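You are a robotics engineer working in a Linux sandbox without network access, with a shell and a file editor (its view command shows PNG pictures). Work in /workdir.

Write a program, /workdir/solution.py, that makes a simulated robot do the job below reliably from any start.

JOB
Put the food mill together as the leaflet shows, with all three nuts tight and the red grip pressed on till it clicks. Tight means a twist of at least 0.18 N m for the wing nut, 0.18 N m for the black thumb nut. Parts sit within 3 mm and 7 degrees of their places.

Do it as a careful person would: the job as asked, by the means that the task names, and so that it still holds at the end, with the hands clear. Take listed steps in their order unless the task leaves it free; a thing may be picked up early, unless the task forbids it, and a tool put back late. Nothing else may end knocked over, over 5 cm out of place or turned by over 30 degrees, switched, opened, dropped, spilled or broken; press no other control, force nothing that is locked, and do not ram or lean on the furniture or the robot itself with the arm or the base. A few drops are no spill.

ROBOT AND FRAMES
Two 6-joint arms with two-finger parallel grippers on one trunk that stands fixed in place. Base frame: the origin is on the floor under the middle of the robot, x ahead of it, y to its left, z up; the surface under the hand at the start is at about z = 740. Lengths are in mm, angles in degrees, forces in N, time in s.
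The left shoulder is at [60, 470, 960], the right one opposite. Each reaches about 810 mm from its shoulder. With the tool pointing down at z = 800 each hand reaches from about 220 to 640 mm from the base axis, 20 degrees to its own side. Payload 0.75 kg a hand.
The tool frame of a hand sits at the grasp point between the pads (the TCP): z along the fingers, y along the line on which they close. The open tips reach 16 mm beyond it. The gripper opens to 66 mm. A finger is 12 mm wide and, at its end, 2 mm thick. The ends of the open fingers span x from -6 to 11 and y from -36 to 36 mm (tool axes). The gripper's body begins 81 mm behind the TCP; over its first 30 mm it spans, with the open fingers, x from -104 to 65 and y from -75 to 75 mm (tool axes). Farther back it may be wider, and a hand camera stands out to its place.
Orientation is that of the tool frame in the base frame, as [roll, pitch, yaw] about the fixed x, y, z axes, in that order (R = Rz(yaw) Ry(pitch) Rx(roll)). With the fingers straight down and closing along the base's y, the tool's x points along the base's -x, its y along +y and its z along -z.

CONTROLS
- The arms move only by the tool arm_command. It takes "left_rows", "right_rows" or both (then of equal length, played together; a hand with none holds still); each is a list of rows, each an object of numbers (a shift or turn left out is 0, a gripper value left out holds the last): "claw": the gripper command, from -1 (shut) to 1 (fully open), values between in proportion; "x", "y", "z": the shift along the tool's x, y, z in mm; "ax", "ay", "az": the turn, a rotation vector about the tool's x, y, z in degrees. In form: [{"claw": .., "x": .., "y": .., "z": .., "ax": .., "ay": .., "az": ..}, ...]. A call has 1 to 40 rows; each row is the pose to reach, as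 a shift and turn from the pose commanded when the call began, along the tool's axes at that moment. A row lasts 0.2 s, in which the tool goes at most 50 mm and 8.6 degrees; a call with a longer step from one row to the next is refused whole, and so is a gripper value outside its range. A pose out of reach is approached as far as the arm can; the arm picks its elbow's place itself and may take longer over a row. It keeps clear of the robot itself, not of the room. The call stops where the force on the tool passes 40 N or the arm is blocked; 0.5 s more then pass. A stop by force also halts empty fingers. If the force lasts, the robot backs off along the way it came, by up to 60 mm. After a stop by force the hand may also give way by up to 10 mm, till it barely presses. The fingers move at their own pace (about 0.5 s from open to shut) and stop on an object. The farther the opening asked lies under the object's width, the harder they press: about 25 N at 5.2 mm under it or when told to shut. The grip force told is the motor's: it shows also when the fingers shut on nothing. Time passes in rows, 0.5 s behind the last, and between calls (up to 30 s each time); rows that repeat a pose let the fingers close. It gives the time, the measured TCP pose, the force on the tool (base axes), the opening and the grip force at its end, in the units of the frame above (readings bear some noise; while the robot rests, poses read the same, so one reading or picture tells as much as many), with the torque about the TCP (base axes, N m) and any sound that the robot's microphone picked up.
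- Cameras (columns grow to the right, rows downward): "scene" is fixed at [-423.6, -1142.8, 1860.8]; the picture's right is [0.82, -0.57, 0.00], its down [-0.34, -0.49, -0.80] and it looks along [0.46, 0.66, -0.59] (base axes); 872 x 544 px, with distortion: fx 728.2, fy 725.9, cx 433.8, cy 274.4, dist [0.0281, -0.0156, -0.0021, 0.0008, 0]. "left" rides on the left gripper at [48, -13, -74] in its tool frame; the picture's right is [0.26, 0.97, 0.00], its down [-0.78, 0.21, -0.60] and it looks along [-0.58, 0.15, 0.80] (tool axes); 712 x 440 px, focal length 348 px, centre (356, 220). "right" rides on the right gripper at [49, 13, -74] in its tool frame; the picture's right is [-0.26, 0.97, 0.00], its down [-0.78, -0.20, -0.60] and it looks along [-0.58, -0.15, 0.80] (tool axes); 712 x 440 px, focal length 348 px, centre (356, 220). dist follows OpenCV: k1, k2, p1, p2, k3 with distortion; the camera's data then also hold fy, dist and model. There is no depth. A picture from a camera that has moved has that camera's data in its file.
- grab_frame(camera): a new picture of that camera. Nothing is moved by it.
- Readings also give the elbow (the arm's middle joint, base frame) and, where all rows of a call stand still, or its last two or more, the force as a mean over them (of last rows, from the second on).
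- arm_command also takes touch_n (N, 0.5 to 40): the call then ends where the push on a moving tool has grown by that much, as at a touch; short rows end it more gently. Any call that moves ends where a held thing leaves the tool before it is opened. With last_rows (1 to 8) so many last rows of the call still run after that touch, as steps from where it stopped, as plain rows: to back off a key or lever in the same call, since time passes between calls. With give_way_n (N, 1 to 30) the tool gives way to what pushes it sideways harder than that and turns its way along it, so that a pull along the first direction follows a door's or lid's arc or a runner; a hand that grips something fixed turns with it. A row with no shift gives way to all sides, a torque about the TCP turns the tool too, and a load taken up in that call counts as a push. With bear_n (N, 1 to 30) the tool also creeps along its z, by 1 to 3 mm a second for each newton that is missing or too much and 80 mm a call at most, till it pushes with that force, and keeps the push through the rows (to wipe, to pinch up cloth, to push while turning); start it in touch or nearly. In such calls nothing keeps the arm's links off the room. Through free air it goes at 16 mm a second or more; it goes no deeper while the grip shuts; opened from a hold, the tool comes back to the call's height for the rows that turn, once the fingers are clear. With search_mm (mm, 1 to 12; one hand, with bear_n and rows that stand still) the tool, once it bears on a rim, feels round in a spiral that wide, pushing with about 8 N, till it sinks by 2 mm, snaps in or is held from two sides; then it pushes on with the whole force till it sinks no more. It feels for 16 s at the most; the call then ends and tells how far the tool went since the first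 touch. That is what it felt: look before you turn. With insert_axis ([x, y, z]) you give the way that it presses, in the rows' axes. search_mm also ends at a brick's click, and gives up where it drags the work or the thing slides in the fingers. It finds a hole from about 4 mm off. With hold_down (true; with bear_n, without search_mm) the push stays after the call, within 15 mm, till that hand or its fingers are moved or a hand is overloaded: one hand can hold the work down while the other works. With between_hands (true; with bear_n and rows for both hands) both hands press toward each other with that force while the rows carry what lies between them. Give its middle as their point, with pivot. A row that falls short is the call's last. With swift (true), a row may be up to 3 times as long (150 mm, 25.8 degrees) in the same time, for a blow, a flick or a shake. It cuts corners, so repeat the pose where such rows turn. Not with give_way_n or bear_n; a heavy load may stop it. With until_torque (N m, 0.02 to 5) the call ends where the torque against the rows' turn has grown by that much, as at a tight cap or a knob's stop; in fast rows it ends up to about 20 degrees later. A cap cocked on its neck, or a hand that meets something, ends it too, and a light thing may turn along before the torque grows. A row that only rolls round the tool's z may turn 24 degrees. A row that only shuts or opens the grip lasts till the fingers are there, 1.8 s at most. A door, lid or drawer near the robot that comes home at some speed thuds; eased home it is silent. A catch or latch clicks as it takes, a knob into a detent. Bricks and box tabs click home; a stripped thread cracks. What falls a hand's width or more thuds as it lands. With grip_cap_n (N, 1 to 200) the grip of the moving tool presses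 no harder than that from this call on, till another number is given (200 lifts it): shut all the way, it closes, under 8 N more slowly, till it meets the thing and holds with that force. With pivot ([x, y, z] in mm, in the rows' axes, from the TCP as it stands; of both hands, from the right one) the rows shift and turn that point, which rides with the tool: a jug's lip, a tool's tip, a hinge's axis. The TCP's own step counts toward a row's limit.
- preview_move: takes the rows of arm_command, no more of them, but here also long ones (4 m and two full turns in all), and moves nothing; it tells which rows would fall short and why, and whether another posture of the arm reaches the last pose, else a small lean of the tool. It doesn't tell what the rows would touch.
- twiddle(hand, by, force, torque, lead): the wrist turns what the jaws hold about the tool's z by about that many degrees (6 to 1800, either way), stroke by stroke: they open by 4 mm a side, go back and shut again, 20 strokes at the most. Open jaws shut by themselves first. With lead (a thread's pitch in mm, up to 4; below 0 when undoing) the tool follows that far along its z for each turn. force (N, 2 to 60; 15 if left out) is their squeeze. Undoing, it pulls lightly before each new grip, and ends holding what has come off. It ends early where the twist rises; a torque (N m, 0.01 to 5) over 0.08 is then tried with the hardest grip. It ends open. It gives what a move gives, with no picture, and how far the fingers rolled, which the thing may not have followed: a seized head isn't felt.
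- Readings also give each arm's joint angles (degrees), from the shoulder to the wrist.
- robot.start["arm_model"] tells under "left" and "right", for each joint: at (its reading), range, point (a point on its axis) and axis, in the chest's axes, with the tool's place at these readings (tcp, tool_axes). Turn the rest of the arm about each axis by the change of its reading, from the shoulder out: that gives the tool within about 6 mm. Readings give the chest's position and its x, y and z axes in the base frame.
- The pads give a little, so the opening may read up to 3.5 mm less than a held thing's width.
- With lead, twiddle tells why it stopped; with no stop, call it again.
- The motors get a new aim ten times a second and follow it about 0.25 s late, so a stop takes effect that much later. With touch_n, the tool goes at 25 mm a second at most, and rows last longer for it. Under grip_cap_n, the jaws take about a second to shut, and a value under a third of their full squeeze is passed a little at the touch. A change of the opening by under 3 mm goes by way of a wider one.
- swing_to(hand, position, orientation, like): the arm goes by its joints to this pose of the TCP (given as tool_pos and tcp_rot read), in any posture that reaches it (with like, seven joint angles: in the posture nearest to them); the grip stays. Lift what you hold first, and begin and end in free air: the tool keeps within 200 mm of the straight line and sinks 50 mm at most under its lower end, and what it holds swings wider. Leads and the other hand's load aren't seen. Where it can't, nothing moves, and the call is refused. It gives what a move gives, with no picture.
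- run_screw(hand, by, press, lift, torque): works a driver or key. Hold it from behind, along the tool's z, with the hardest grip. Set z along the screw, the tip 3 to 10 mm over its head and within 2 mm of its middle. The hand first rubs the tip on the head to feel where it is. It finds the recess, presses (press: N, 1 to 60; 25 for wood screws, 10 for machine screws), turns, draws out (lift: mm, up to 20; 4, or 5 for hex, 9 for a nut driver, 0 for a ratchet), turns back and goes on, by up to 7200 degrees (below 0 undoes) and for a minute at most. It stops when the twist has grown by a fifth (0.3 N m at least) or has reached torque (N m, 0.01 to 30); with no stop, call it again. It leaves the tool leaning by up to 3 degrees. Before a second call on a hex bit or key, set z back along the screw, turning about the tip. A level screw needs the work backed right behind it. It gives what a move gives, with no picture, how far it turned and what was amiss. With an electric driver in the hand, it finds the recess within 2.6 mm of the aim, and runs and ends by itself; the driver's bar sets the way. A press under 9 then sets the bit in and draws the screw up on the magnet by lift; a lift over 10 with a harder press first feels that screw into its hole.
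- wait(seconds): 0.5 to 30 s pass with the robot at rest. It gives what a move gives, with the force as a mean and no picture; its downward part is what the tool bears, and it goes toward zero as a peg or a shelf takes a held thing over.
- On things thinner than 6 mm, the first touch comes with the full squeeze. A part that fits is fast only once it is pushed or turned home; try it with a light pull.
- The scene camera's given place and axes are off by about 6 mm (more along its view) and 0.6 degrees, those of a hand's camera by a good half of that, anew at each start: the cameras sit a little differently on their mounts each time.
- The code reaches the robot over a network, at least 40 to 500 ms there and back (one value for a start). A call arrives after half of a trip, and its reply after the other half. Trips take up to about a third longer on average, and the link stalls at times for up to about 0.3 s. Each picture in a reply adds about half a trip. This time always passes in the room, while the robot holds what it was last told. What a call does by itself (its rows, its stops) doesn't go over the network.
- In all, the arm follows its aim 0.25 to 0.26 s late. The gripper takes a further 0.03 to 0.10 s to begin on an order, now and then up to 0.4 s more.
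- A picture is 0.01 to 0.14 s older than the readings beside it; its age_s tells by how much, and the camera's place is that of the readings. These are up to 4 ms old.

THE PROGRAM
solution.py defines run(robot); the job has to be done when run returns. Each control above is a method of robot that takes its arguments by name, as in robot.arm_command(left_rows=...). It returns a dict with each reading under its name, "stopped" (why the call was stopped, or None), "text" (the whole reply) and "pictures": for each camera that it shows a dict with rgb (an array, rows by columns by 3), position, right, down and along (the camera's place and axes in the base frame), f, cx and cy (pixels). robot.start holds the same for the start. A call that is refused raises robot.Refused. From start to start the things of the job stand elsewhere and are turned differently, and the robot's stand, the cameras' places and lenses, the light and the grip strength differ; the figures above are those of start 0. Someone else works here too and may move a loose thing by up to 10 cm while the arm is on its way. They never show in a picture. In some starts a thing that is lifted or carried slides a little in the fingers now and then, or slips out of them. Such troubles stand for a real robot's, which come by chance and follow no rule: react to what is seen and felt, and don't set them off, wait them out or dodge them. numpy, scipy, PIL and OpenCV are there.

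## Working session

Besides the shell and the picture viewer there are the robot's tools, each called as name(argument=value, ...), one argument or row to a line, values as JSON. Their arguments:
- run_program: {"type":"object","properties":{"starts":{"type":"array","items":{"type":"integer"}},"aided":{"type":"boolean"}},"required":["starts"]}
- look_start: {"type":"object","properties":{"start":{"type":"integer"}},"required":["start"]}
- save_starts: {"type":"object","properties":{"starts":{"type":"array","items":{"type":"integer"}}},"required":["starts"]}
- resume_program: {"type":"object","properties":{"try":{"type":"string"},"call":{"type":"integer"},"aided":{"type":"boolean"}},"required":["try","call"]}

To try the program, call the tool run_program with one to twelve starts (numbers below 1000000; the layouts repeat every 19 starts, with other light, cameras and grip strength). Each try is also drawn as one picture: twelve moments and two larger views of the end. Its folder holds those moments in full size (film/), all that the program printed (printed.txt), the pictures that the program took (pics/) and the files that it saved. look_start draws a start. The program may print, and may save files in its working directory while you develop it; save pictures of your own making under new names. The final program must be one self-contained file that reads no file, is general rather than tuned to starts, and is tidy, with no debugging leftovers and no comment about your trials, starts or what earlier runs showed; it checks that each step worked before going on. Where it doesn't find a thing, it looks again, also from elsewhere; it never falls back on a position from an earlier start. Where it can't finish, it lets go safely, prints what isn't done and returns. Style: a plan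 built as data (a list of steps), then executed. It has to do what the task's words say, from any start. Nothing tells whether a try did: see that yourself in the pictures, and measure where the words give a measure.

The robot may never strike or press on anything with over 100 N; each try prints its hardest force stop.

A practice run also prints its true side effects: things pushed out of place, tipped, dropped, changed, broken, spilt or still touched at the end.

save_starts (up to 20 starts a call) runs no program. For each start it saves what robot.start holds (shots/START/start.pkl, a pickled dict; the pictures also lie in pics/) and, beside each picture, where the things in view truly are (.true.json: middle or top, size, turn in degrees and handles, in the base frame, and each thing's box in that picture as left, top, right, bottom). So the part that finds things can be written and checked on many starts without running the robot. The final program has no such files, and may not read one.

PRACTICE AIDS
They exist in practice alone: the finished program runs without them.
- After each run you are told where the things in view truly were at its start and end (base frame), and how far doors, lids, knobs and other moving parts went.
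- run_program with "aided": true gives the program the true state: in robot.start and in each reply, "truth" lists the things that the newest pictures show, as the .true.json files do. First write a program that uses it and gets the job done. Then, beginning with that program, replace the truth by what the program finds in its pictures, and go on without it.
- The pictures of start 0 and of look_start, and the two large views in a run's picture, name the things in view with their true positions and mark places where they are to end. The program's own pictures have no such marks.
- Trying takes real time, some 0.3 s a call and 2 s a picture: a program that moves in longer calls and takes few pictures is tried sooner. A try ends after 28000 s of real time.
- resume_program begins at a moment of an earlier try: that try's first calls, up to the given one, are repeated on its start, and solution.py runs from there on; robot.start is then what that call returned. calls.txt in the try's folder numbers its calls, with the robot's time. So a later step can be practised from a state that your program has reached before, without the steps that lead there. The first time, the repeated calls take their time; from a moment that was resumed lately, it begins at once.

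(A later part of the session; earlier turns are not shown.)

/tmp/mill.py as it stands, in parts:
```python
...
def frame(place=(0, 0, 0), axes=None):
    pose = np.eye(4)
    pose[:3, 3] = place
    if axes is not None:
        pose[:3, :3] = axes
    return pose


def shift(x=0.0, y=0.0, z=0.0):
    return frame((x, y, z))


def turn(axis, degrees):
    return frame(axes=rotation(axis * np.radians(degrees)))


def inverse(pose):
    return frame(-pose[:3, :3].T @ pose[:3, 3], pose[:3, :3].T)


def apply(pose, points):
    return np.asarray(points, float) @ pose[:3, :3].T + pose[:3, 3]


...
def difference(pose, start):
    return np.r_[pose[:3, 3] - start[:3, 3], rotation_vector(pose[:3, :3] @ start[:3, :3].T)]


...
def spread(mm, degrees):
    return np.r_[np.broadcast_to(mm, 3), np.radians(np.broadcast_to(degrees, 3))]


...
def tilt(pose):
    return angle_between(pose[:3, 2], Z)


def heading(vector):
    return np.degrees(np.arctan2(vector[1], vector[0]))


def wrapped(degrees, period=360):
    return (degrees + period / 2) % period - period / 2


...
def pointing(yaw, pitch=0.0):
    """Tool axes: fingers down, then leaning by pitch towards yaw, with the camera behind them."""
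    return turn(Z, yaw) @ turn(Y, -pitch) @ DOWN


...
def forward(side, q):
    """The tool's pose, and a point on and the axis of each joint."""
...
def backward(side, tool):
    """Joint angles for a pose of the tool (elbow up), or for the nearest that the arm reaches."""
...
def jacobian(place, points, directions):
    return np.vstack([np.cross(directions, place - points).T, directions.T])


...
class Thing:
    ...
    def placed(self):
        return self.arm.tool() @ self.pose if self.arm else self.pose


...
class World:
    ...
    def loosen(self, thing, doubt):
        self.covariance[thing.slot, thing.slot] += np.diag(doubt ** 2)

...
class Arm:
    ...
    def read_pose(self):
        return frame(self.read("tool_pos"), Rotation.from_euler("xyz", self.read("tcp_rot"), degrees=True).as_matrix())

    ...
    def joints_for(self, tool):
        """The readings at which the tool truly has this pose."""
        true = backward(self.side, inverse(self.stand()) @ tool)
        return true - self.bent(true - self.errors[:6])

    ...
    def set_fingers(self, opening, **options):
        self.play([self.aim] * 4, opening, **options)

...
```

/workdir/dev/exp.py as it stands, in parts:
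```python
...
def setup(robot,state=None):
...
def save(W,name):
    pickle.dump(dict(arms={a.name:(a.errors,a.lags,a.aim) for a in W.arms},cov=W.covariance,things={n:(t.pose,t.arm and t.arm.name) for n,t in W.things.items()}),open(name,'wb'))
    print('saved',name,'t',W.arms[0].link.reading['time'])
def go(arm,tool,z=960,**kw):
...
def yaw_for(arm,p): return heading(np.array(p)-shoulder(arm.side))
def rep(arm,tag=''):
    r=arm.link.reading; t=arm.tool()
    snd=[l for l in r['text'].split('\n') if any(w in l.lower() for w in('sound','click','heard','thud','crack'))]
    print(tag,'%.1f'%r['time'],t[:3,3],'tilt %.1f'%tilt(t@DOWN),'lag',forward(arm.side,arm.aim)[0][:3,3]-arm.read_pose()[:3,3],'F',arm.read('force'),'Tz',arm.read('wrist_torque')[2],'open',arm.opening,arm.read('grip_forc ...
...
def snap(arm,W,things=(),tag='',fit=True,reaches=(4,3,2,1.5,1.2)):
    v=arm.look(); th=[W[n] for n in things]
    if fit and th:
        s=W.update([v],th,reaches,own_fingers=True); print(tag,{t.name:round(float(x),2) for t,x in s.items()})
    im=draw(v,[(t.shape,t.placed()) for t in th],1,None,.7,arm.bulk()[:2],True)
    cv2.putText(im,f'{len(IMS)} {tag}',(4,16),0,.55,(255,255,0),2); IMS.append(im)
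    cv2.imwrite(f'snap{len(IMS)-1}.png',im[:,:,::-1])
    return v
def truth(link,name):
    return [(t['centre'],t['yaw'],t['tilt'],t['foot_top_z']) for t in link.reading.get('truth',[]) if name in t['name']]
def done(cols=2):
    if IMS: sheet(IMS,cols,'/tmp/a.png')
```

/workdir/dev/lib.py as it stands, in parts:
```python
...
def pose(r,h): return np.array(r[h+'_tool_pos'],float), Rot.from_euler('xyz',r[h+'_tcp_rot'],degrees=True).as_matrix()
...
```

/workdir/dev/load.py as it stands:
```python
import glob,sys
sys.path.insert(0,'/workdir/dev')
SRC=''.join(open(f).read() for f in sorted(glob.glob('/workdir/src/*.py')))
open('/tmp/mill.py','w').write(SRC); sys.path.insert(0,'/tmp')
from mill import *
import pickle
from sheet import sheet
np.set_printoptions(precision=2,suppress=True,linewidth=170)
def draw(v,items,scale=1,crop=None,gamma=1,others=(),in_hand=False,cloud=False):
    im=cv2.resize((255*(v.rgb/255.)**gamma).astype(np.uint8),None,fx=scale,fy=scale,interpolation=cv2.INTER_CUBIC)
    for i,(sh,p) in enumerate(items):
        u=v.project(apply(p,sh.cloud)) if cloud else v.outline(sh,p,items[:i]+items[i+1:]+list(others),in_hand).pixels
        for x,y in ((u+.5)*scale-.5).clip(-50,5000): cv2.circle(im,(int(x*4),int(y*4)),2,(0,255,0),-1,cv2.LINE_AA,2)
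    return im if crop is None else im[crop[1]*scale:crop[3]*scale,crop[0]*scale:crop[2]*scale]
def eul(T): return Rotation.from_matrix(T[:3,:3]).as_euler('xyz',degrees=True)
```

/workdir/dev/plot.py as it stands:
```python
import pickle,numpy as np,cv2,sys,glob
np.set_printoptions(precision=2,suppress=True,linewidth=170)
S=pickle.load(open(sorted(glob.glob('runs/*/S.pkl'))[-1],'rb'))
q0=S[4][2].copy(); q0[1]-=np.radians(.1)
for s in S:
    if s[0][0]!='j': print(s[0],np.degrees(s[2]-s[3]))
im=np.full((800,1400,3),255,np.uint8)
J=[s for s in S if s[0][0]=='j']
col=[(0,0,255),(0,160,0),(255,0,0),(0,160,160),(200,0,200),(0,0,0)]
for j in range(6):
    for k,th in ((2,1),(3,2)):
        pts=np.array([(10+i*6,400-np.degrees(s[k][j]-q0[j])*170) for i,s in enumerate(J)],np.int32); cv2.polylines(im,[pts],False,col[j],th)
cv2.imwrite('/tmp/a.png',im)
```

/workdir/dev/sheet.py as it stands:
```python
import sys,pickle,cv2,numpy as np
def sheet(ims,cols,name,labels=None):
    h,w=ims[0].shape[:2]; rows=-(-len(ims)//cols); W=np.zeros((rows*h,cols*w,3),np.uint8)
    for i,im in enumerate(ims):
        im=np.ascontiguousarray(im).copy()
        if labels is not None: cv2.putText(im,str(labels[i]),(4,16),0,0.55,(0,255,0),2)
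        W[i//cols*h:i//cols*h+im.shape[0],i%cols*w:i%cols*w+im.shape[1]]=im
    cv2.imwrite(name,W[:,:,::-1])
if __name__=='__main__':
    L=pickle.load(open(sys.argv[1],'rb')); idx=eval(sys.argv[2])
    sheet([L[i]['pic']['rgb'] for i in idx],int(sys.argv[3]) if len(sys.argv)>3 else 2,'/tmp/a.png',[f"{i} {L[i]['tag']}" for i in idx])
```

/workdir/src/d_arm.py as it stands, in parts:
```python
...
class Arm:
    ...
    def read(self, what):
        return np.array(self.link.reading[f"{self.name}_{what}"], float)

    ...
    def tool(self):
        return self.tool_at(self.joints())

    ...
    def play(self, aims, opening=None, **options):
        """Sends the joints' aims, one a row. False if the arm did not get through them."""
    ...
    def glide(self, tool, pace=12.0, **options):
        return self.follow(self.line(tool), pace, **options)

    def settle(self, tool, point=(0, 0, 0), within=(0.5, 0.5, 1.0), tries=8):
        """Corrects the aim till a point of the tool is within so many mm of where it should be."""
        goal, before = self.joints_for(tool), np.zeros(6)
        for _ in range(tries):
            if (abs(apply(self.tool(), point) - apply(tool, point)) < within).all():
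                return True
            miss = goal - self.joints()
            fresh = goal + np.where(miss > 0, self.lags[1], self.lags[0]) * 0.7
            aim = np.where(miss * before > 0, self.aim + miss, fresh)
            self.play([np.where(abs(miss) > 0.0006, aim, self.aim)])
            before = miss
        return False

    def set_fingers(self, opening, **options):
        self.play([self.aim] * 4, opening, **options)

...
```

run_program(
  starts=[0],
  aided=true,
)

```text
start 0: the program ran to its end; ended at 380 s after 278 calls; force stops 0; side effects: none; picture: runs/007_start0/film.png
truly, at the start (base frame, mm): food mill hopper middle [420.0, 100.0, 806.0], turned -93.0 degrees; sieve disc middle [290.0, 323.0, 758.0], turned 27.0 degrees; mill paddle middle [465.0, 413.0, 800.0], turned 11.0 degrees; spacer sleeve middle [352.0, 427.0, 770.0], turned 28.0 degrees; bridge bar middle [334.0, -300.0, 751.0], turned -55.0 degrees; mill crank middle [332.0, -114.0, 761.0], turned 148.0 degrees; wing nut middle [564.0, -270.0, 749.0], turned 145.0 degrees; wing nut middle [265.0, -67.0, 757.0], turned 90.0 degrees; black thumb nut middle [452.0, -165.0, 757.0], turned 29.0 degrees; red crank grip middle [537.0, -69.0, 768.0], turned 115.0 degrees; blue drying board middle [398.0, -163.0, 744.0], turned -89.0 degrees; blue drying board middle [406.0, 370.0, 753.0], turned -90.0 degrees; mill leaflet middle [732.0, 44.0, 873.0], turned -91.0 degrees
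truly, at the end (base frame, mm): food mill hopper middle [420.0, 100.0, 806.0], turned -93.0 degrees; sieve disc middle [290.0, 323.0, 758.0], turned 27.0 degrees; mill paddle middle [465.0, 413.0, 800.0], turned 11.0 degrees; spacer sleeve middle [352.0, 427.0, 770.0], turned 28.0 degrees; bridge bar middle [334.0, -300.0, 751.0], turned -55.0 degrees; mill crank middle [332.0, -114.0, 761.0], turned 148.0 degrees; wing nut middle [564.0, -270.0, 749.0], turned 145.0 degrees; black thumb nut middle [452.0, -165.0, 757.0], turned 29.0 degrees; red crank grip middle [537.0, -69.0, 768.0], turned 115.0 degrees; blue drying board middle [406.0, 370.0, 753.0], turned -90.0 degrees; mill leaflet middle [732.0, 44.0, 873.0], turned -91.0 degrees; blue drying board middle [398.0, -163.0, 744.0], turned -89.0 degrees
```

```bash
cd /workdir && python3 dev/plot.py
```

```text
wait [ 0.08  0.28  0.55 -0.3  -0.45 -0.2 ]
wait [ 0.11  0.21  0.49 -0.3  -0.43 -0.17]
wait [ 0.08  0.18  0.41 -0.31 -0.41 -0.19]
wait [ 0.09  0.07  0.48 -0.31 -0.47 -0.19]
dither0 [ 0.05 -0.38  0.28 -0.28 -0.23 -0.04]
dither0 [ 0.03 -0.26  0.08 -0.2  -0.28  0.17]
dither0 [ 0.05 -0.77  0.15 -0.42 -0.14  0.01]
dither0 [ 0.1  -0.29  0.23 -0.22 -0.15  0.11]
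dither0 [ 0.07 -0.69 -0.16 -0.24  0.1  -0.02]
dither0 [ 0.21 -0.82  0.36 -0.27 -0.23  0.19]
dither1 [ 0.12 -0.28  0.09 -0.39  0.08  0.15]
dither1 [ 0.12 -0.27 -0.15 -0.27  0.04 -0.07]
dither1 [ 0.05 -0.54  0.2  -0.17 -0.03  0.08]
dither1 [ 0.09 -0.31  0.06 -0.3  -0.27  0.03]
dither1 [ 0.03 -0.31  0.14 -0.31 -0.28  0.19]
dither1 [ 0.11 -0.54 -0.03 -0.24  0.03  0.09]
dither2 [ 0.08 -0.49  0.15 -0.21 -0.24  0.01]
dither2 [-0.1  -0.42  0.15 -0.23  0.12 -0.05]
dither2 [ 0.08 -0.36  0.16 -0.35 -0.17  0.05]
dither2 [ 0.04 -0.43 -0.04 -0.22  0.04  0.08]
dither2 [ 0.14 -0.37 -0.16 -0.29  0.    0.19]
dither2 [ 0.21 -0.48  0.21 -0.37 -0.27  0.28]
dither3 [ 0.04  0.67 -0.6  -0.61  0.47  0.1 ]
dither3 [ 0.12  0.56 -0.63 -0.56  0.36 -0.01]
dither3 [-0.07  0.65 -0.71 -0.2   0.44 -0.08]
dither3 [-0.06  0.54 -0.64 -0.34  0.47 -0.  ]
dither3 [ 0.02  0.54 -0.55 -0.63  0.34 -0.06]
dither3 [ 0.05  0.61 -0.6  -0.52  0.32 -0.05]
```

View /tmp/a.png

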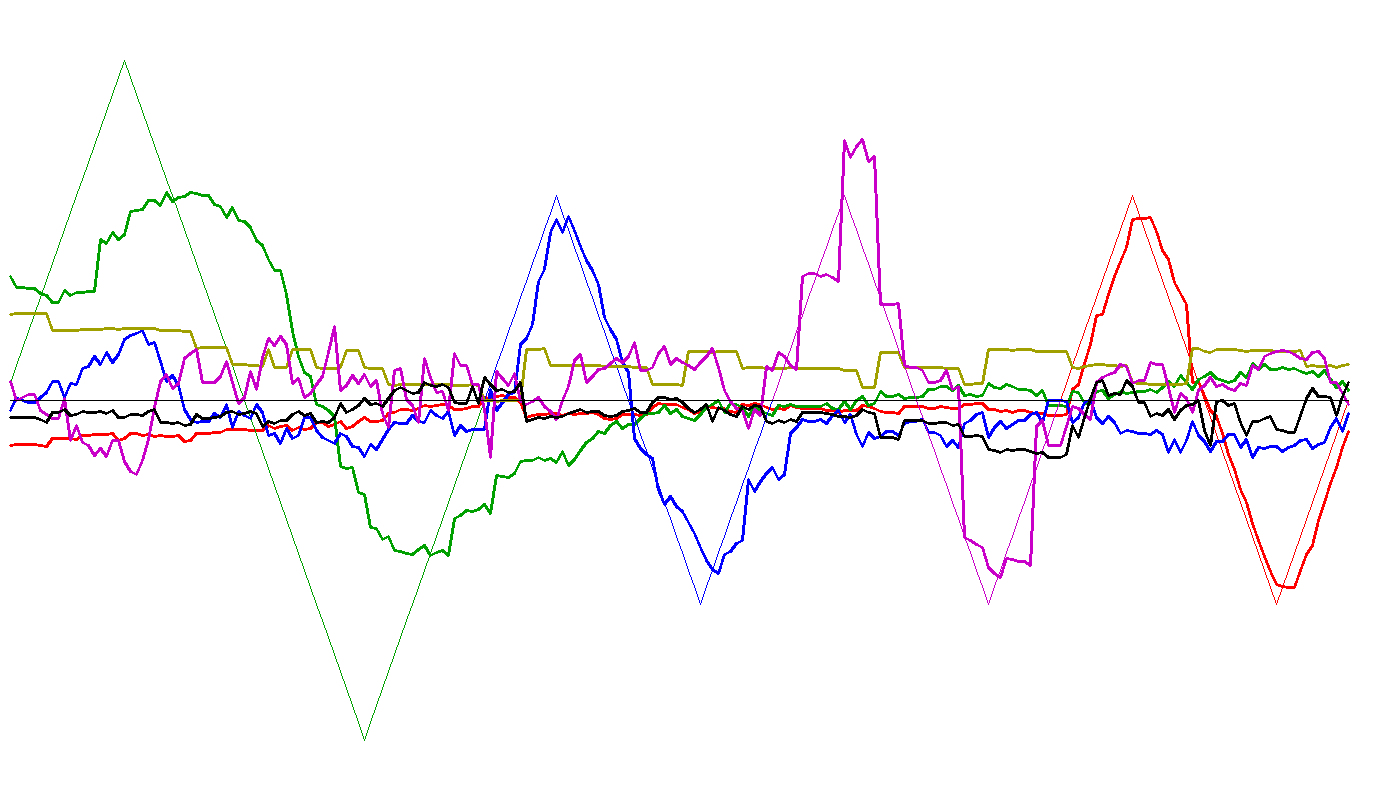

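```bash
cd /workdir && python3 - <<'E'
import sys; sys.path.insert(0,'dev')
from load import *
S=pickle.load(open('runs/007_start0/S.pkl','rb'))
q0=S[4][2].copy(); q0[1]-=np.radians(.1)
T0=forward(1,q0)[0]; print(np.degrees(q0))
for s in S[:4]+[s for s in S if s[0]=='j4']+S[4:30]:
    d=difference(forward(1,s[3])[0],forward(1,s[2])[0]); d[3:]=np.degrees(d[3:])
    print(s[0],np.degrees(s[2]-q0)[[1,4]],s[4][[0,1,3,4,5,6]]-np.degrees(q0),np.degrees(s[3]-q0)[[1,2,4]],d[:3],s[5])
E
```

```text
[39.74 24.58 76.37  6.4  82.94 -0.06]
wait [ 0.8  -0.25] [-0.24  0.52 -0.27  0.5   0.26 -0.14] [ 0.52 -0.15  0.2 ] [ 0.55 -0.98  5.16] [-0.8  0.6  3. ]
wait [ 0.8  -0.25] [-0.24  0.62 -0.17  0.5   0.26 -0.14] [ 0.59 -0.09  0.18] [ 0.55 -0.68  4.36] [-0.6  0.5  0.6]
wait [ 0.8  -0.25] [-0.24  0.72 -0.07  0.5   0.26 -0.14] [ 0.62 -0.01  0.16] [ 0.15 -0.68  3.66] [-0.3  0.9  2.7]
wait [ 0.8  -0.25] [-0.24  0.72 -0.07  0.5   0.16 -0.14] [ 0.73 -0.08  0.22] [ 0.25 -0.68  3.16] [-1.5  1.1  1.6]
j4 [0.  0.1] [-0.04  0.02 -0.47  0.2   0.26 -0.14] [-0.03 -0.47  0.28] [ 0.98 -1.15  2.68] [ 1.2 -0.6  1.9]
j4 [0.  0.2] [-0.04  0.02 -0.37  0.2   0.26 -0.14] [-0.04 -0.44  0.26] [ 1.25 -1.27  2.56] [ 0.6 -0.9  1.1]
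j4 [0.  0.3] [-0.04  0.02 -0.17  0.2   0.16 -0.14] [-0.03 -0.2   0.2 ] [ 0.72 -1.09  1.23] [ 4.3 -3.8  3.2]
j4 [0.  0.4] [-0.04  0.02 -0.17  0.2   0.16 -0.14] [-0.04 -0.16  0.18] [ 0.99 -1.2   1.11] [ 3.5 -3.   1.9]
j4 [0.  0.5] [-0.04  0.02 -0.17  0.2   0.76 -0.14] [-0.04 -0.11  0.73] [-0.34 -0.02  0.98] [-6.8  5.4 -2.4]
j4 [0.  0.6] [-0.04  0.02 -0.17  0.2   0.76 -0.14] [-0.04 -0.13  0.74] [-0.07 -0.24  1.05] [-2.1  1.4 -0.5]
j4 [0.  0.7] [-0.04  0.02 -0.17  0.2   0.76 -0.14] [-0.04 -0.13  0.74] [ 0.2  -0.46  1.02] [-0.3  1.1  1. ]
j4 [0.  0.8] [-0.04  0.02 -0.17  0.2   0.76 -0.14] [-0.04 -0.11  0.73] [ 0.47 -0.68  0.89] [-1.4  1.1 -0.5]
j4 [0.  0.9] [-0.04  0.02 -0.17  0.2   0.76 -0.14] [-0.02 -0.14  0.74] [ 0.84 -0.9   0.87] [-1.4  2.   0. ]
j4 [0. 1.] [-0.04  0.02 -0.17  0.2   0.76 -0.14] [-0.05 -0.09  0.72] [ 1.01 -1.02  0.84] [ 3.  -2.5  1.2]
j4 [0.  1.1] [-0.04  0.02 -0.17  0.2   0.76 -0.14] [-0.06 -0.06  0.7 ] [ 1.28 -1.14  0.71] [ 3.3 -3.1  1.1]
j4 [0.  1.2] [-0.04  0.02 -0.17  0.1   1.56 -0.14] [-0.01 -0.13  1.53] [-0.45  0.24  0.87] [-6.5  6.2 -2.7]
j4 [0.  1.1] [-0.04  0.02 -0.17  0.1   1.56 -0.14] [-0.05 -0.08  1.42] [-0.62  0.36  1.01] [-7.4  5.1 -2.5]
j4 [0. 1.] [-0.04  0.02 -0.27  0.1   1.56 -0.14] [-0.01 -0.2   1.49] [-0.69  0.38  1.24] [-8.7  6.6 -2.4]
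j4 [0.  0.9] [-0.04  0.02 -0.27  0.1   1.56 -0.14] [ 0.02 -0.27  1.53] [-0.76  0.6   1.37] [-3.5  2.7  0.6]
j4 [0.  0.8] [-0.04  0.02 -0.27  0.1   1.56 -0.14] [-0.03 -0.19  1.41] [-0.93  0.82  1.39] [-3.4  3.   0.3]
j4 [0.  0.7] [-0.04  0.02 -0.37  0.1   1.56 -0.14] [-0.02 -0.23  1.43] [-1.1   1.04  1.52] [-3.   2.5  0.1]
j4 [0.  0.6] [-0.04  0.02 -0.17  0.3   0.56 -0.24] [ 0.05 -0.22  0.56] [ 0.63 -1.04  0.75] [ 4.8 -4.3  2.5]
j4 [0.  0.5] [-0.04  0.02 -0.17  0.2   0.56 -0.24] [ 0.02 -0.18  0.56] [ 0.26 -0.72  0.88] [-3.2  2.7 -0.7]
j4 [0.  0.4] [-0.04  0.02 -0.27  0.2   0.56 -0.24] [ 0.02 -0.18  0.56] [-0.01 -0.5   0.91] [-4.   2.8 -1.1]
j4 [0.  0.3] [-0.04  0.02 -0.27  0.2   0.66 -0.24] [ 0.03 -0.21  0.57] [-0.18 -0.29  0.93] [-3.3  2.3 -1.2]
j4 [0.  0.2] [-0.04  0.02 -0.27  0.2   0.36 -0.24] [ 0.01 -0.14  0.21] [ 0.25 -0.67  0.66] [ 5.8 -5.6  2.7]
j4 [0.  0.1] [-0.04  0.02 -0.17  0.2   0.36 -0.24] [ 0.01 -0.12  0.19] [-0.02 -0.45  0.58] [ 1.9 -0.6  0.8]
j4 [0. 0.] [-0.04  0.02 -0.17  0.2   0.36 -0.24] [ 0.01 -0.12  0.19] [-0.29 -0.23  0.61] [ 0.7 -0.7  0.8]
j4 [ 0.  -0.1] [-0.04  0.02 -0.17  0.2   0.36 -0.24] [ 0.02 -0.11  0.17] [-0.56 -0.01  0.53] [-3.4  2.4 -0.9]
j4 [ 0.  -0.2] [-0.04  0.02 -0.17  0.2   0.16 -0.24] [ 0.06 -0.19  0.11] [-0.33 -0.09  0.55] [ 2.1 -1.3  1.1]
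j4 [ 0.  -0.3] [-0.04  0.02 -0.17  0.2   0.16 -0.24] [ 0.06 -0.19  0.11] [-0.6   0.13  0.58] [-1.3  1.3  0.9]
j4 [ 0.  -0.4] [-0.04  0.02 -0.17  0.2   0.16 -0.24] [ 0.08 -0.21  0.11] [-0.88  0.25  0.6 ] [-1.5  0.6  1. ]
j4 [ 0.  -0.5] [-0.04  0.12 -0.17  0.2   0.16 -0.24] [ 0.08 -0.27  0.17] [-1.05  0.46  0.92] [-0.6  1.5  0.3]
j4 [ 0.  -0.6] [-0.04  0.12 -0.27  0.2   0.06 -0.24] [ 0.05 -0.24  0.06] [-1.12  0.58  0.94] [-4.6  2.5 -0.3]
j4 [ 0.  -0.7] [-0.04  0.12 -0.27  0.2   0.06 -0.24] [ 0.08 -0.28  0.08] [-1.29  0.7   0.96] [-3.3  3.  -0.8]
j4 [ 0.  -0.8] [-0.04  0.12 -0.27  0.1  -0.74 -0.24] [ 0.03 -0.14 -0.81] [ 0.44 -0.48  0.48] [ 5.9 -3.8  2.4]
j4 [ 0.  -0.9] [-0.04  0.02 -0.17  0.1  -0.74 -0.24] [ 0.03 -0.12 -0.83] [ 0.17 -0.26  0.4 ] [ 4.  -3.3  2.4]
j4 [ 0. -1.] [-0.04  0.02 -0.17  0.1  -0.74 -0.24] [ 0.02 -0.08 -0.85] [-0.2  -0.04  0.32] [ 4.6 -3.   2.5]
j4 [ 0.  -1.1] [-0.04  0.12 -0.17  0.1  -0.74 -0.24] [ 0.02 -0.07 -0.87] [-0.47  0.18  0.23] [ 1.2  0.4 -0.1]
j4 [ 0.  -1.2] [-0.04  0.12 -0.17  0.3  -0.94 -0.34] [ 0.1  -0.22 -0.99] [-0.14 -0.61  0.45] [ 6.9 -4.7  1.8]
j4 [ 0.  -1.1] [-0.04  0.02 -0.17  0.3  -0.94 -0.34] [ 0.07 -0.16 -1.02] [ 0.03 -0.72  0.33] [ 7.2 -5.1  1.9]
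j4 [ 0. -1.] [-0.04  0.02 -0.07  0.3  -0.94 -0.34] [ 0.07 -0.13 -1.05] [ 0.3  -0.84  0.22] [ 6.  -4.2  1. ]
j4 [ 0.  -0.9] [-0.04  0.02 -0.07  0.3  -0.94 -0.34] [ 0.09 -0.17 -0.93] [ 0.37 -0.96  0.2 ] [ 0.8 -0.7 -1.1]
j4 [ 0.  -0.8] [-0.04  0.02 -0.07  0.3  -0.94 -0.34] [ 0.08 -0.15 -0.94] [ 0.64 -1.08  0.18] [ 0.5 -0.5 -0.8]
j4 [ 0.  -0.7] [-0.04  0.02 -0.07  0.3  -0.94 -0.34] [ 0.06 -0.12 -0.95] [ 0.81 -1.3   0.16] [-0.4 -0.8 -1.1]
j4 [ 0.  -0.6] [-0.04  0.02 -0.07  0.3  -0.94 -0.34] [ 0.06 -0.12 -0.95] [ 1.08 -1.52  0.14] [ 1.3 -2.2  0.1]
j4 [ 0.  -0.5] [-0.04  0.02 -0.07  0.3  -0.94 -0.34] [ 0.05 -0.09 -0.97] [ 1.35 -1.64  0.02] [ 1.4 -1.1 -0.4]
j4 [ 0.  -0.4] [-0.04  0.02 -0.07  0.3  -0.14 -0.34] [ 0.03 -0.07 -0.16] [-0.58  0.05  0.3 ] [-7.4  5.6 -2.2]
j4 [ 0.  -0.3] [-0.04  0.02 -0.07  0.3  -0.14 -0.34] [ 0.05 -0.13 -0.12] [-0.2  -0.27  0.38] [-5.8  4.9 -2.4]
j4 [ 0.  -0.2] [-0.04  0.02 -0.17  0.2  -0.14 -0.34] [-0.03 -0.   -0.27] [ 0.07 -0.39  0.35] [-0.5 -0.1 -0.6]
j4 [ 0.  -0.1] [-0.04  0.02 -0.17  0.2  -0.14 -0.34] [-0.03 -0.   -0.27] [ 0.34 -0.61  0.33] [ 0.   0.1 -1.5]
j4 [0. 0.] [-0.04  0.02 -0.17  0.2  -0.14 -0.34] [-0.03 -0.   -0.27] [ 0.61 -0.83  0.31] [ 0.5 -0.1 -0.6]
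j1 [0.1 0. ] [-0.24  0.72  0.03  0.5   0.06 -0.14] [ 0.73 -0.06  0.11] [ 0.22  0.36 -4.49] [ 5.  -3.8 -1.1]
j1 [0.2 0. ] [-0.24  0.72  0.03  0.5   0.06 -0.14] [ 0.66  0.01 -0.  ] [ 0.23  0.25 -3.59] [ 2.6 -1.1 -1.2]
j1 [0.3 0. ] [-0.24  0.72  0.03  0.5   0.06 -0.14] [ 0.66 -0.    0.01] [ 0.24  0.24 -2.68] [ 2.9 -1.3  0.1]
j1 [0.4 0. ] [-0.24  0.72  0.03  0.5   0.06 -0.14] [ 0.66 -0.01  0.03] [ 0.25  0.23 -1.78] [ 2.8 -2.2 -0.9]
j1 [0.5 0. ] [-0.24  0.72  0.03  0.5   0.06 -0.14] [ 0.66 -0.01  0.03] [ 0.27  0.22 -0.98] [ 4.6 -3.4  1.3]
j1 [0.6 0. ] [-0.24  0.62  0.03  0.5  -0.04 -0.14] [ 0.62  0.01 -0.06] [ 0.48  0.11 -0.08] [ 5.3 -4.9  1.7]
j1 [0.7 0. ] [-0.24  0.62  0.03  0.5  -0.04 -0.14] [ 0.62  0.05 -0.09] [0.5  0.19 0.63] [ 5.4 -3.7  1.5]
j1 [0.8 0. ] [-0.24  0.62  0.03  0.4  -0.04 -0.14] [ 0.57  0.11 -0.11] [0.32 0.28 1.43] [-0.6  1.6 -0.9]
j1 [0.9 0. ] [-0.24  0.62  0.03  0.4  -0.04 -0.14] [ 0.57  0.11 -0.11] [0.34 0.26 2.23] [-1.1  1.3  1.1]
j1 [1. 0.] [-0.24  0.62  0.03  0.4  -0.04 -0.14] [0.65 0.01 0.01] [0.36 0.25 2.94] [ 1.3 -1.8  2.3]
j1 [1.1 0. ] [-0.24  0.62  0.03  0.4  -0.24 -0.14] [ 0.61  0.09 -0.24] [ 0.78 -0.07  3.54] [ 2.  -2.6  3. ]
j1 [1.2 0. ] [-0.24  0.62  0.13  0.4  -0.14 -0.14] [ 0.63  0.09 -0.15] [0.6  0.11 4.24] [-1.9  1.8  1.6]
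j1 [1.3 0. ] [-0.24  0.72  0.13  0.4  -0.14 -0.14] [ 0.63  0.18 -0.25] [ 0.42 -0.01  4.54] [-1.8  0.8  1.6]
j1 [1.4 0. ] [-0.24  0.72  0.13  0.4  -0.14 -0.14] [ 0.64  0.2  -0.27] [ 0.45 -0.03  5.25] [ 1.8 -1.7  4.6]
j1 [1.5 0. ] [-0.24  0.72  0.13  0.4  -0.24 -0.14] [ 0.64  0.26 -0.33] [ 0.37 -0.05  5.75] [ 1.2 -0.3  2.6]
j1 [1.6 0. ] [-0.24  0.92  0.13  0.4  -0.24 -0.14] [ 0.94  0.21 -0.28] [ 0.4  -0.07  4.35] [ 2.1 -1.5  2.2]
j1 [1.7 0. ] [-0.24  0.92  0.23  0.4  -0.24 -0.14] [ 0.92  0.28 -0.33] [0.32 0.01 4.95] [ 2.4 -1.6  3.1]
j1 [1.8 0. ] [-0.24  1.02  0.23  0.4  -0.24 -0.14] [ 0.99  0.22 -0.24] [ 0.25 -0.02  5.56] [0.2 0.1 2.6]
j1 [1.9 0. ] [-0.24  1.02  0.23  0.4  -0.24 -0.14] [ 0.95  0.27 -0.24] [0.38 0.36 6.46] [-1.1  0.4  2.4]
j1 [2. 0.] [-0.24  1.02  0.33  0.4  -0.34 -0.14] [ 0.97  0.36 -0.36] [0.31 0.23 6.56] [ 1.6 -1.1  3.5]
j1 [1.9 0. ] [-0.24  1.12  0.33  0.4  -0.34 -0.14] [ 1.11  0.38 -0.42] [0.18 0.06 4.56] [-2.8  2.1  2. ]
j1 [1.8 0. ] [-0.24  1.12  0.33  0.4  -0.34 -0.14] [ 1.11  0.39 -0.44] [0.15 0.08 3.66] [-3.8  3.1  0.9]
j1 [1.7 0. ] [-0.24  1.12  0.33  0.4  -0.24 -0.14] [ 1.12  0.41 -0.36] [-0.08  0.41  2.75] [-4.3  4.1  0.2]
j1 [1.6 0. ] [-0.24  1.12  0.33  0.4  -0.24 -0.14] [ 1.17  0.32 -0.23] [-0.2   0.43  1.95] [-5.2  3.6 -0.5]
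j1 [1.5 0. ] [-0.24  1.22  0.33  0.4  -0.04 -0.14] [ 1.17  0.34 -0.04] [-0.73  0.95  1.15] [-7.4  4.9 -1.5]
j1 [1.4 0. ] [-0.24  1.22  0.13  0.4   0.26 -0.14] [1.15 0.23 0.11] [-0.75  0.97  1.15] [-3.8  3.5 -0.5]
```

```bash
cd /workdir && python3 - <<'E'
s=open('src/d_arm.py').read()
a=s.index('    def settle('); b=s.index('    def set_fingers')
s=s[:a]+'''    def settle(self, point, target, within=0.4, height=1.5, tries=14):
        """Brings a point of the tool to target. The wrist, which moves only in jerks, is left as it stands."""
        for _ in range(tries):
            joints, place = self.joints(), apply(self.tool(), point)
            miss, middle = target - place, self.lags.mean(0)
            if np.hypot(*miss[:2]) < within and abs(miss[2]) < height:
                return True
            slopes = jacobian(place, *forward(self.side, joints)[1:])[:3]
            used = [0, 1, 2] if abs(miss[2]) > 0.8 * height else [0, 2]
            step = np.zeros(6)
            step[used] = np.linalg.solve(slopes[:len(used), used], miss[:len(used)])
            way = np.sign(step) * (abs(step) * np.linalg.norm(slopes, axis=0) > 0.5 * within)
            lead = np.maximum(way * (self.aim - joints - middle), 0.4 * (self.lags[1] - middle))
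            self.play([joints + middle + way * (lead + 0.7 * abs(step))])
        return False

'''+s[b:]
open('src/d_arm.py','w').write(s)
E
cat > solution.py <<'E'
import sys; sys.path.insert(0,'/workdir/dev')
from exp import *
def run(robot):
    link,L,R,W=setup(robot)
    go(R,frame((300,-380,1050))@DOWN)
    rng=np.random.default_rng(0)
    for k in range(12):
        p=np.array([rng.uniform(300,480),rng.uniform(100,300),rng.uniform(930,960)])
        T=frame(p)@pointing(yaw_for(L,p)+rng.uniform(-40,40))
        go(L,shift(z=30)@T,z=0); L.glide(T); e0=L.tool()[:3,3]-p
        t0=link.reading['time']; ok=L.settle((0,0,0),p); e1=L.tool()[:3,3]-p; dt=link.reading['time']-t0
        q=L.joints(); aim=q+L.lags.mean(0); aim[1]=q[1]+L.lags[1][1]
        E=[]
        for d in (1,2):
            L.play([aim+np.radians([0,.25*d,0,0,0,0])]); E.append(L.tool()[:3,3]-p)
        print(e0,ok,round(dt),e1,*E)
    print(np.degrees(L.lags))
E
```

```text
(no output)
```

run_program(
  starts=[0],
  aided=true,
)

```text
start 0: the program ran to its end; ended at 162 s after 125 calls; force stops 0; side effects: none; picture: runs/008_start0/film.png
truly, at the start (base frame, mm): food mill hopper middle [420.0, 100.0, 806.0], turned -93.0 degrees; sieve disc middle [290.0, 323.0, 758.0], turned 27.0 degrees; mill paddle middle [465.0, 413.0, 800.0], turned 11.0 degrees; spacer sleeve middle [352.0, 427.0, 770.0], turned 28.0 degrees; bridge bar middle [334.0, -300.0, 751.0], turned -55.0 degrees; mill crank middle [332.0, -114.0, 761.0], turned 148.0 degrees; wing nut middle [564.0, -270.0, 749.0], turned 145.0 degrees; wing nut middle [265.0, -67.0, 757.0], turned 90.0 degrees; black thumb nut middle [452.0, -165.0, 757.0], turned 29.0 degrees; red crank grip middle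 [537.0, -69.0, 768.0], turned 115.0 degrees; blue drying board middle [398.0, -163.0, 744.0], turned -89.0 degrees; blue drying board middle [406.0, 370.0, 753.0], turned -90.0 degrees; mill leaflet middle [732.0, 44.0, 873.0], turned -91.0 degrees
truly, at the end (base frame, mm): food mill hopper middle [420.0, 100.0, 806.0], turned -93.0 degrees; sieve disc middle [290.0, 323.0, 758.0], turned 27.0 degrees; mill paddle middle [465.0, 413.0, 800.0], turned 11.0 degrees; spacer sleeve middle [352.0, 427.0, 770.0], turned 28.0 degrees; bridge bar middle [334.0, -300.0, 751.0], turned -55.0 degrees; mill crank middle [332.0, -114.0, 761.0], turned 148.0 degrees; wing nut middle [564.0, -270.0, 749.0], turned 145.0 degrees; black thumb nut middle [452.0, -165.0, 757.0], turned 29.0 degrees; red crank grip middle [537.0, -69.0, 768.0], turned 115.0 degrees; blue drying board middle [406.0, 370.0, 753.0], turned -90.0 degrees; blue drying board middle [398.0, -163.0, 744.0], turned -89.0 degrees; mill leaflet middle [732.0, 44.0, 873.0], turned -91.0 degrees
[1.53 1.17 0.13] True 5 [ 0.07  0.24 -0.26] [ 0.44 -0.13 -2.75] [ 0.04 -0.04 -4.84]
[ 0.3   0.05 -3.06] False 14 [-0.17 -0.13  1.28] [-0.57 -1.07 -1.68] [-0.1  -1.07 -2.71]
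[ 0.38 -0.47  0.37] True 4 [-0.18  0.17 -0.45] [-0.37 -0.76 -1.24] [-0.78 -0.51 -4.79]
[ 1.58 -0.84 -5.41] True 4 [-0.2   0.2   0.82] [-0.5   0.54 -3.24] [-0.51  0.33 -4.15]
[0.08 1.11 0.13] True 8 [-0.14  0.3  -0.19] [-0.91 -0.95 -1.79] [-1.   -0.64 -3.63]
[ 0.45 -0.84  1.32] False 13 [-0.11  0.08  0.3 ] [-0.1   0.16 -0.3 ] [-0.01 -0.04 -0.8 ]
[-0.24  0.47  1.47] True 6 [ 0.04 -0.07 -0.47] [ 0.24  0.14 -2.39] [ 0.52 -0.28 -3.4 ]
[0.73 0.24 0.64] True 1 [-0.08 -0.04 -0.23] [-0.62 -0.49 -1.47] [-0.44 -0.25 -3.14]
[-0.73 -0.69  0.49] True 1 [-0.26 -0.02  0.17] [-0.25  0.08 -0.15] [ 0.13 -0.13 -0.53]
[ 0.19 -0.12  0.43] True 0 [ 0.19 -0.12  0.43] [ 0.29 -0.34 -2.22] [-0.01 -0.73 -3.03]
[ 0.13  0.81 -0.05] True 10 [ 0.4  -0.02 -0.32] [ 0.69 -0.1  -3.12] [ 1.08 -0.44 -3.56]
[-1.06  0.12 -0.29] True 7 [-0.27  0.27 -1.02] [-1.25 -1.05 -1.51] [-0.97 -0.96 -4.87]
[[ 0.03 -0.85 -0.46 -0.43 -0.16 -0.15]
 [ 0.22  0.68  0.39  0.12  0.15  0.38]]
```

```bash
cd /workdir && cat >> dev/exp.py <<'E'
def best_yaw(arm,pose,grasp,period,extra=0):
    c=[pose@turn(Z,a)@grasp for a in np.arange(0,360,period)]
    return min(c,key=lambda T:abs(wrapped(np.degrees(arm.joints_for(T)[5])-extra)))
def pick(arm,W,name,grasp,width,period=5,extra=0,look=True,lift=40):
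    t=W[name]; T=best_yaw(arm,t.pose,grasp,period,extra); G=inverse(t.pose)@T
    arm.set_fingers(66)
    go(arm,T@shift(x=30,z=-60))
    if look:
        W.loosen(t,spread(1,1)); snap(arm,W,[name],name); arm.glide(T@shift(z=-35)); snap(arm,W,[name],name)
    T=t.pose@G
    arm.glide(T@shift(z=-25),opening=min(66,width+16)); arm.glide(T@shift(z=-2),pace=6); print('settle',arm.settle((0,0,0),T[:3,3],.5,1))
    arm.set_fingers(0); rep(arm,'shut')
    rel=inverse(arm.tool())@t.pose; W.put(t,rel,spread(1,2),arm)
    arm.glide(shift(z=lift)@arm.tool()); rep(arm,'lifted')
    snap(arm,W,[name],'held'); d=difference(t.pose,rel); print('in hand moved',d[:3],np.degrees(d[3:]),'rel',t.pose[:3,3],eul(t.pose@DOWN))
def carry(arm,W,name,seat,hover,period=5,extra=0,z=960):
    t=W[name]; T=best_yaw(arm,seat,inverse(t.pose),period,extra); seat=T@t.pose
    go(arm,shift(z=hover)@T,z=z); return seat
def lower(arm,W,name,seat,z,step=3,push=8):
    t=W[name]
    for k in range(30):
        q=arm.joints(); cur=t.placed(); 
        if cur[2,3]-seat[2,3]<z: break
        if (arm.read_pose()[2,3]-forward(arm.side,arm.aim)[0][2,3])>push+6: break
        a=forward(arm.side,arm.aim)[0]; arm.play([backward(arm.side,shift(z=-step)@a)])
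        print('   ',apply(inverse(seat),t.placed()[:3,3]),'lag',forward(arm.side,arm.aim)[0][:3,3]-arm.read_pose()[:3,3],arm.read('force'),[l for l in arm.link.reading['text'].split('\n') if 'sound' in l.lower()])
def release(arm,W,name,width,up=50):
    t=W[name]; p=t.placed(); arm.play([arm.joints()+arm.lags.mean(0)]); arm.set_fingers(width); W.put(t,p,spread(1,2)); arm.glide(arm.tool()@shift(z=-up)); arm.set_fingers(66)
def where(W,name):
    p=inverse(W['hopper'].pose)@W[name].placed(); print(name,'in hopper',p[:3,3],'tilt %.1f yaw %.1f'%(tilt(p),heading(p[:3,0])))
E
cat > solution.py <<'E'
import sys; sys.path.insert(0,'/workdir/dev')
from exp import *
def run(robot):
    link,L,R,W=setup(robot)
    go(R,frame((300,-380,1050))@DOWN)
    H=W['hopper']
    for y in (-50,50):
        p=H.pose[:3,3]+[0,0,220]; go(L,frame(p)@pointing(yaw_for(L,p)+y)@shift(x=40)); snap(L,W,['hopper'],'hopper')
    pick(L,W,'disc',shift(z=21)@DOWN,14)
    seat=carry(L,W,'disc',H.pose@shift(z=LEDGE_Z),20); snap(L,W,['disc','hopper'],'over'); L.settle(W['disc'].pose[:3,3],apply(seat,(0,0,10)))
    lower(L,W,'disc',seat,-3); rep(L,'down'); print(link.reading['text'])
    release(L,W,'disc',30); snap(L,W,['disc','hopper'],'placed'); where(W,'disc'); print(truth(link,'disc'))
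    save(W,'s1.pkl')
    pick(L,W,'paddle',shift(z=70)@DOWN,12)
    seat=carry(L,W,'paddle',W['disc'].pose@shift(z=3.5),40); snap(L,W,['paddle','disc','hopper'],'over')
    T=shift(z=20)@seat@inverse(W['paddle'].pose); L.glide(T); snap(L,W,['paddle','hopper'],'over'); L.settle(W['paddle'].pose[:3,3],apply(seat,(0,0,19)))
    lower(L,W,'paddle',seat,-3); rep(L,'down')
    release(L,W,'paddle',30); snap(L,W,['paddle','hopper'],'placed'); where(W,'paddle'); print(truth(link,'paddle'))
    save(W,'s2.pkl'); done(3)
E
```

```text
(no output)
```

run_program(
  starts=[0],
  aided=true,
)

```text
start 0: the program ran to its end; ended at 137 s after 96 calls; force stops 0; side effects: none; picture: runs/009_start0/film.png
truly, at the start (base frame, mm): food mill hopper middle [420.0, 100.0, 806.0], turned -93.0 degrees; sieve disc middle [290.0, 323.0, 758.0], turned 27.0 degrees; mill paddle middle [465.0, 413.0, 800.0], turned 11.0 degrees; spacer sleeve middle [352.0, 427.0, 770.0], turned 28.0 degrees; bridge bar middle [334.0, -300.0, 751.0], turned -55.0 degrees; mill crank middle [332.0, -114.0, 761.0], turned 148.0 degrees; wing nut middle [564.0, -270.0, 749.0], turned 145.0 degrees; wing nut middle [265.0, -67.0, 757.0], turned 90.0 degrees; black thumb nut middle [452.0, -165.0, 757.0], turned 29.0 degrees; red crank grip middle [537.0, -69.0, 768.0], turned 115.0 degrees; blue drying board middle [398.0, -163.0, 744.0], turned -89.0 degrees; blue drying board middle [406.0, 370.0, 753.0], turned -90.0 degrees; mill leaflet middle [732.0, 44.0, 873.0], turned -91.0 degrees
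truly, at the end (base frame, mm): food mill hopper middle [420.0, 100.0, 806.0], turned -93.0 degrees; sieve disc middle [380.0, 100.0, 799.0], turned 10.0 degrees; mill paddle middle [389.0, 73.0, 855.0], turned -27.0 degrees; spacer sleeve middle [352.0, 427.0, 770.0], turned 28.0 degrees; bridge bar middle [334.0, -300.0, 751.0], turned -55.0 degrees; mill crank middle [332.0, -114.0, 761.0], turned 148.0 degrees; wing nut middle [564.0, -270.0, 749.0], turned 145.0 degrees; wing nut middle [265.0, -67.0, 757.0], turned 90.0 degrees; black thumb nut middle [452.0, -165.0, 757.0], turned 29.0 degrees; red crank grip middle [537.0, -69.0, 768.0], turned 115.0 degrees; blue drying board middle [398.0, -163.0, 744.0], turned -89.0 degrees; blue drying board middle [406.0, 370.0, 753.0], turned -90.0 degrees; mill leaflet middle [732.0, 44.0, 873.0], turned -91.0 degrees
 4.74] lag [ -2.42   2.39 -10.  ] [-0.3 -0.5  9.1] []
    [ 1.47 -1.72  4.21] lag [ -2.32   2.89 -12.5 ] [-5.3  6.3 15. ] []
    [ 1.49 -2.13  3.46] lag [ -2.42   3.19 -14.7 ] [-2.1  2.9 15. ] []
down 69.3 [382.47  98.89 810.59] tilt 7.1 lag [ -2.42   3.19 -14.7 ] F [-2.1  2.9 15. ] Tz -0.06 open 12.8 24.9 None []
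time: 69.3
left_tool_pos: [385.4, 107.8, 815.9]
left_tcp_rot: [-167.4, -4.4, 145.2]
left_force: [-2.1, 2.9, 15.0]
left_wrist_torque: [0.39, 0.07, -0.06]
left_opening: 12.8
left_grip_force: 24.9
left_joint angles: [42.7, 38.4, 0.0, 81.2, 14.6, 63.8, 1.5]
left_elbow: [232.6, 311.2, 1158.3]
right_tool_pos: [298.4, -377.8, 1049.9]
right_tcp_rot: [178.1, -0.3, 178.7]
right_force: [0.8, 0.5, 0.8]
right_wrist_torque: [-0.02, -0.01, 0.0]
right_opening: 65.9
right_grip_force: 0.1
right_joint angles: [19.7, -19.8, 0.0, 112.3, 1.9, 87.2, 20.9]
right_elbow: [15.8, -482.7, 1263.4]
left joints allow a turn about the tool's z of: [170.0, -170.0]
chest position: [-0.4, 0.2, 960.2]
chest axes: [[1.0, 0.0, 0.0003], [0.0, 1.0, -0.0001], [-0.0003, 0.0001, 1.0]]
placed {'disc': 0.32, 'hopper': 0.73}
disc in hopper [ 1.68 -1.5  47.92] tilt 1.2 yaw 15.7
[([380.0, 99.0, 799.0], 10.0, 7, [782.0, 816.0])]
saved s1.pkl t 75.7
paddle {'paddle': 0.81}
paddle {'paddle': 0.76}
settle False
shut 107.6 [465.04 411.38 820.72] tilt 9.0 lag [-0.03  3.56 -1.74] F [-4.6  0.5  3. ] Tz 0.03 open 11.4 25.1 None []
lifted 109.5 [462.85 410.29 856.88] tilt 9.6 lag [ 4.98  3.01 11.35] F [ 0.5  0.  -7.6] Tz 0.1 open 10.9 25.3 None []
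held {'paddle': 0.09}
in hand moved [-0.01 -0.05  0.01] [ 0.   -0.27 -0.04] rel [-0.9  12.82 70.48] [ -8.5   -2.74 -11.15]
over {'paddle': 0.09, 'disc': 0.0, 'hopper': 0.8}
over {'paddle': 0.1, 'hopper': 0.83}
    [ 0.76 -0.04 19.17] lag [ 0.46 -0.62 -0.38] [-3.5  2.9 -0.8] []
    [ 3.04 -0.44 19.06] lag [-0.74  0.48 -3.08] [ 1.1 -0.9  2.2] []
    [ 4.17 -0.44 18.62] lag [-1.54  0.88 -5.58] [-0.8 -0.5  2.5] []
    [ 4.9  -0.74 16.85] lag [-1.94  1.38 -6.78] [1.6 0.3 5.1] []
    [ 6.49 -0.93 16.65] lag [-2.94  2.08 -9.48] [0.8 0.5 8.5] []
    [ 8.6  -1.25 16.51] lag [ -4.14   2.98 -12.18] [ 2.7 -2.2 12. ] []
    [10.22 -1.52 16.14] lag [ -5.04   3.68 -14.68] [ 3.5 -3.2 12.1] []
down 130.2 [387.24  91.97 879.39] tilt 7.6 lag [ -5.04   3.68 -14.68] F [ 3.5 -3.2 12.1] Tz -0.12 open 10.9 24.4 None []
placed {'paddle': 0.1, 'hopper': 0.83}
paddle in hopper [10.06 -7.98 67.35] tilt 1.8 yaw -28.8
[([389.0, 73.0, 855.0], -27.0, 19, [786.0, 923.0])]
saved s2.pkl t 136.7
```

```bash
cd /workdir && head -40 runs/009_start0/printed.txt
```

```text
hopper {'hopper': 0.79}
hopper {'hopper': 0.75}
disc {'disc': 0.82}
disc {'disc': 0.79}
settle False
shut 46.0 [290.19 321.09 771.15] tilt 6.3 lag [-1.78  3.38 -0.66] F [ 5.1 -1.1 -0.3] Tz -0.07 open 13.8 24.8 None []
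lifted 48.0 [289.72 319.4  812.21] tilt 6.7 lag [3.84 0.38 3.79] F [-0.8 -0.5 -7.4] Tz 0.16 open 12.8 24.7 None []
held {'disc': 0.11}
in hand moved [-0.18 -0.1   0.54] [-0.72  0.4  -0.  ] rel [ 1.12  4.24 22.04] [ -4.5   -5.42 -53.15]
over {'disc': 0.16, 'hopper': 0.0}
    [ 0.75 -1.12 10.52] lag [-1.42  2.59 -3.9 ] [ 1.4 -0.8  2.6] []
    [ 1.54 -1.94 10.19] lag [-2.32  3.09 -6.5 ] [1.7 0.3 3. ] []
    [ 1.53 -1.94  7.63] lag [-2.32  3.09 -6.9 ] [ 0.7 -0.1  4. ] []
    [ 1.87 -1.03  5.12] lag [-2.52  2.19 -7.4 ] [0.1 0.8 7.3] []
    [ 1.73 -1.25  4.74] lag [ -2.42   2.39 -10.  ] [-0.3 -0.5  9.1] []
    [ 1.47 -1.72  4.21] lag [ -2.32   2.89 -12.5 ] [-5.3  6.3 15. ] []
    [ 1.49 -2.13  3.46] lag [ -2.42   3.19 -14.7 ] [-2.1  2.9 15. ] []
down 69.3 [382.47  98.89 810.59] tilt 7.1 lag [ -2.42   3.19 -14.7 ] F [-2.1  2.9 15. ] Tz -0.06 open 12.8 24.9 None []
time: 69.3
left_tool_pos: [385.4, 107.8, 815.9]
left_tcp_rot: [-167.4, -4.4, 145.2]
left_force: [-2.1, 2.9, 15.0]
left_wrist_torque: [0.39, 0.07, -0.06]
left_opening: 12.8
left_grip_force: 24.9
left_joint angles: [42.7, 38.4, 0.0, 81.2, 14.6, 63.8, 1.5]
left_elbow: [232.6, 311.2, 1158.3]
right_tool_pos: [298.4, -377.8, 1049.9]
right_tcp_rot: [178.1, -0.3, 178.7]
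right_force: [0.8, 0.5, 0.8]
right_wrist_torque: [-0.02, -0.01, 0.0]
right_opening: 65.9
right_grip_force: 0.1
right_joint angles: [19.7, -19.8, 0.0, 112.3, 1.9, 87.2, 20.9]
right_elbow: [15.8, -482.7, 1263.4]
left joints allow a turn about the tool's z of: [170.0, -170.0]
chest position: [-0.4, 0.2, 960.2]
chest axes: [[1.0, 0.0, 0.0003], [0.0, 1.0, -0.0001], [-0.0003, 0.0001, 1.0]]
placed {'disc': 0.32, 'hopper': 0.73}
disc in hopper [ 1.68 -1.5  47.92] tilt 1.2 yaw 15.7
```

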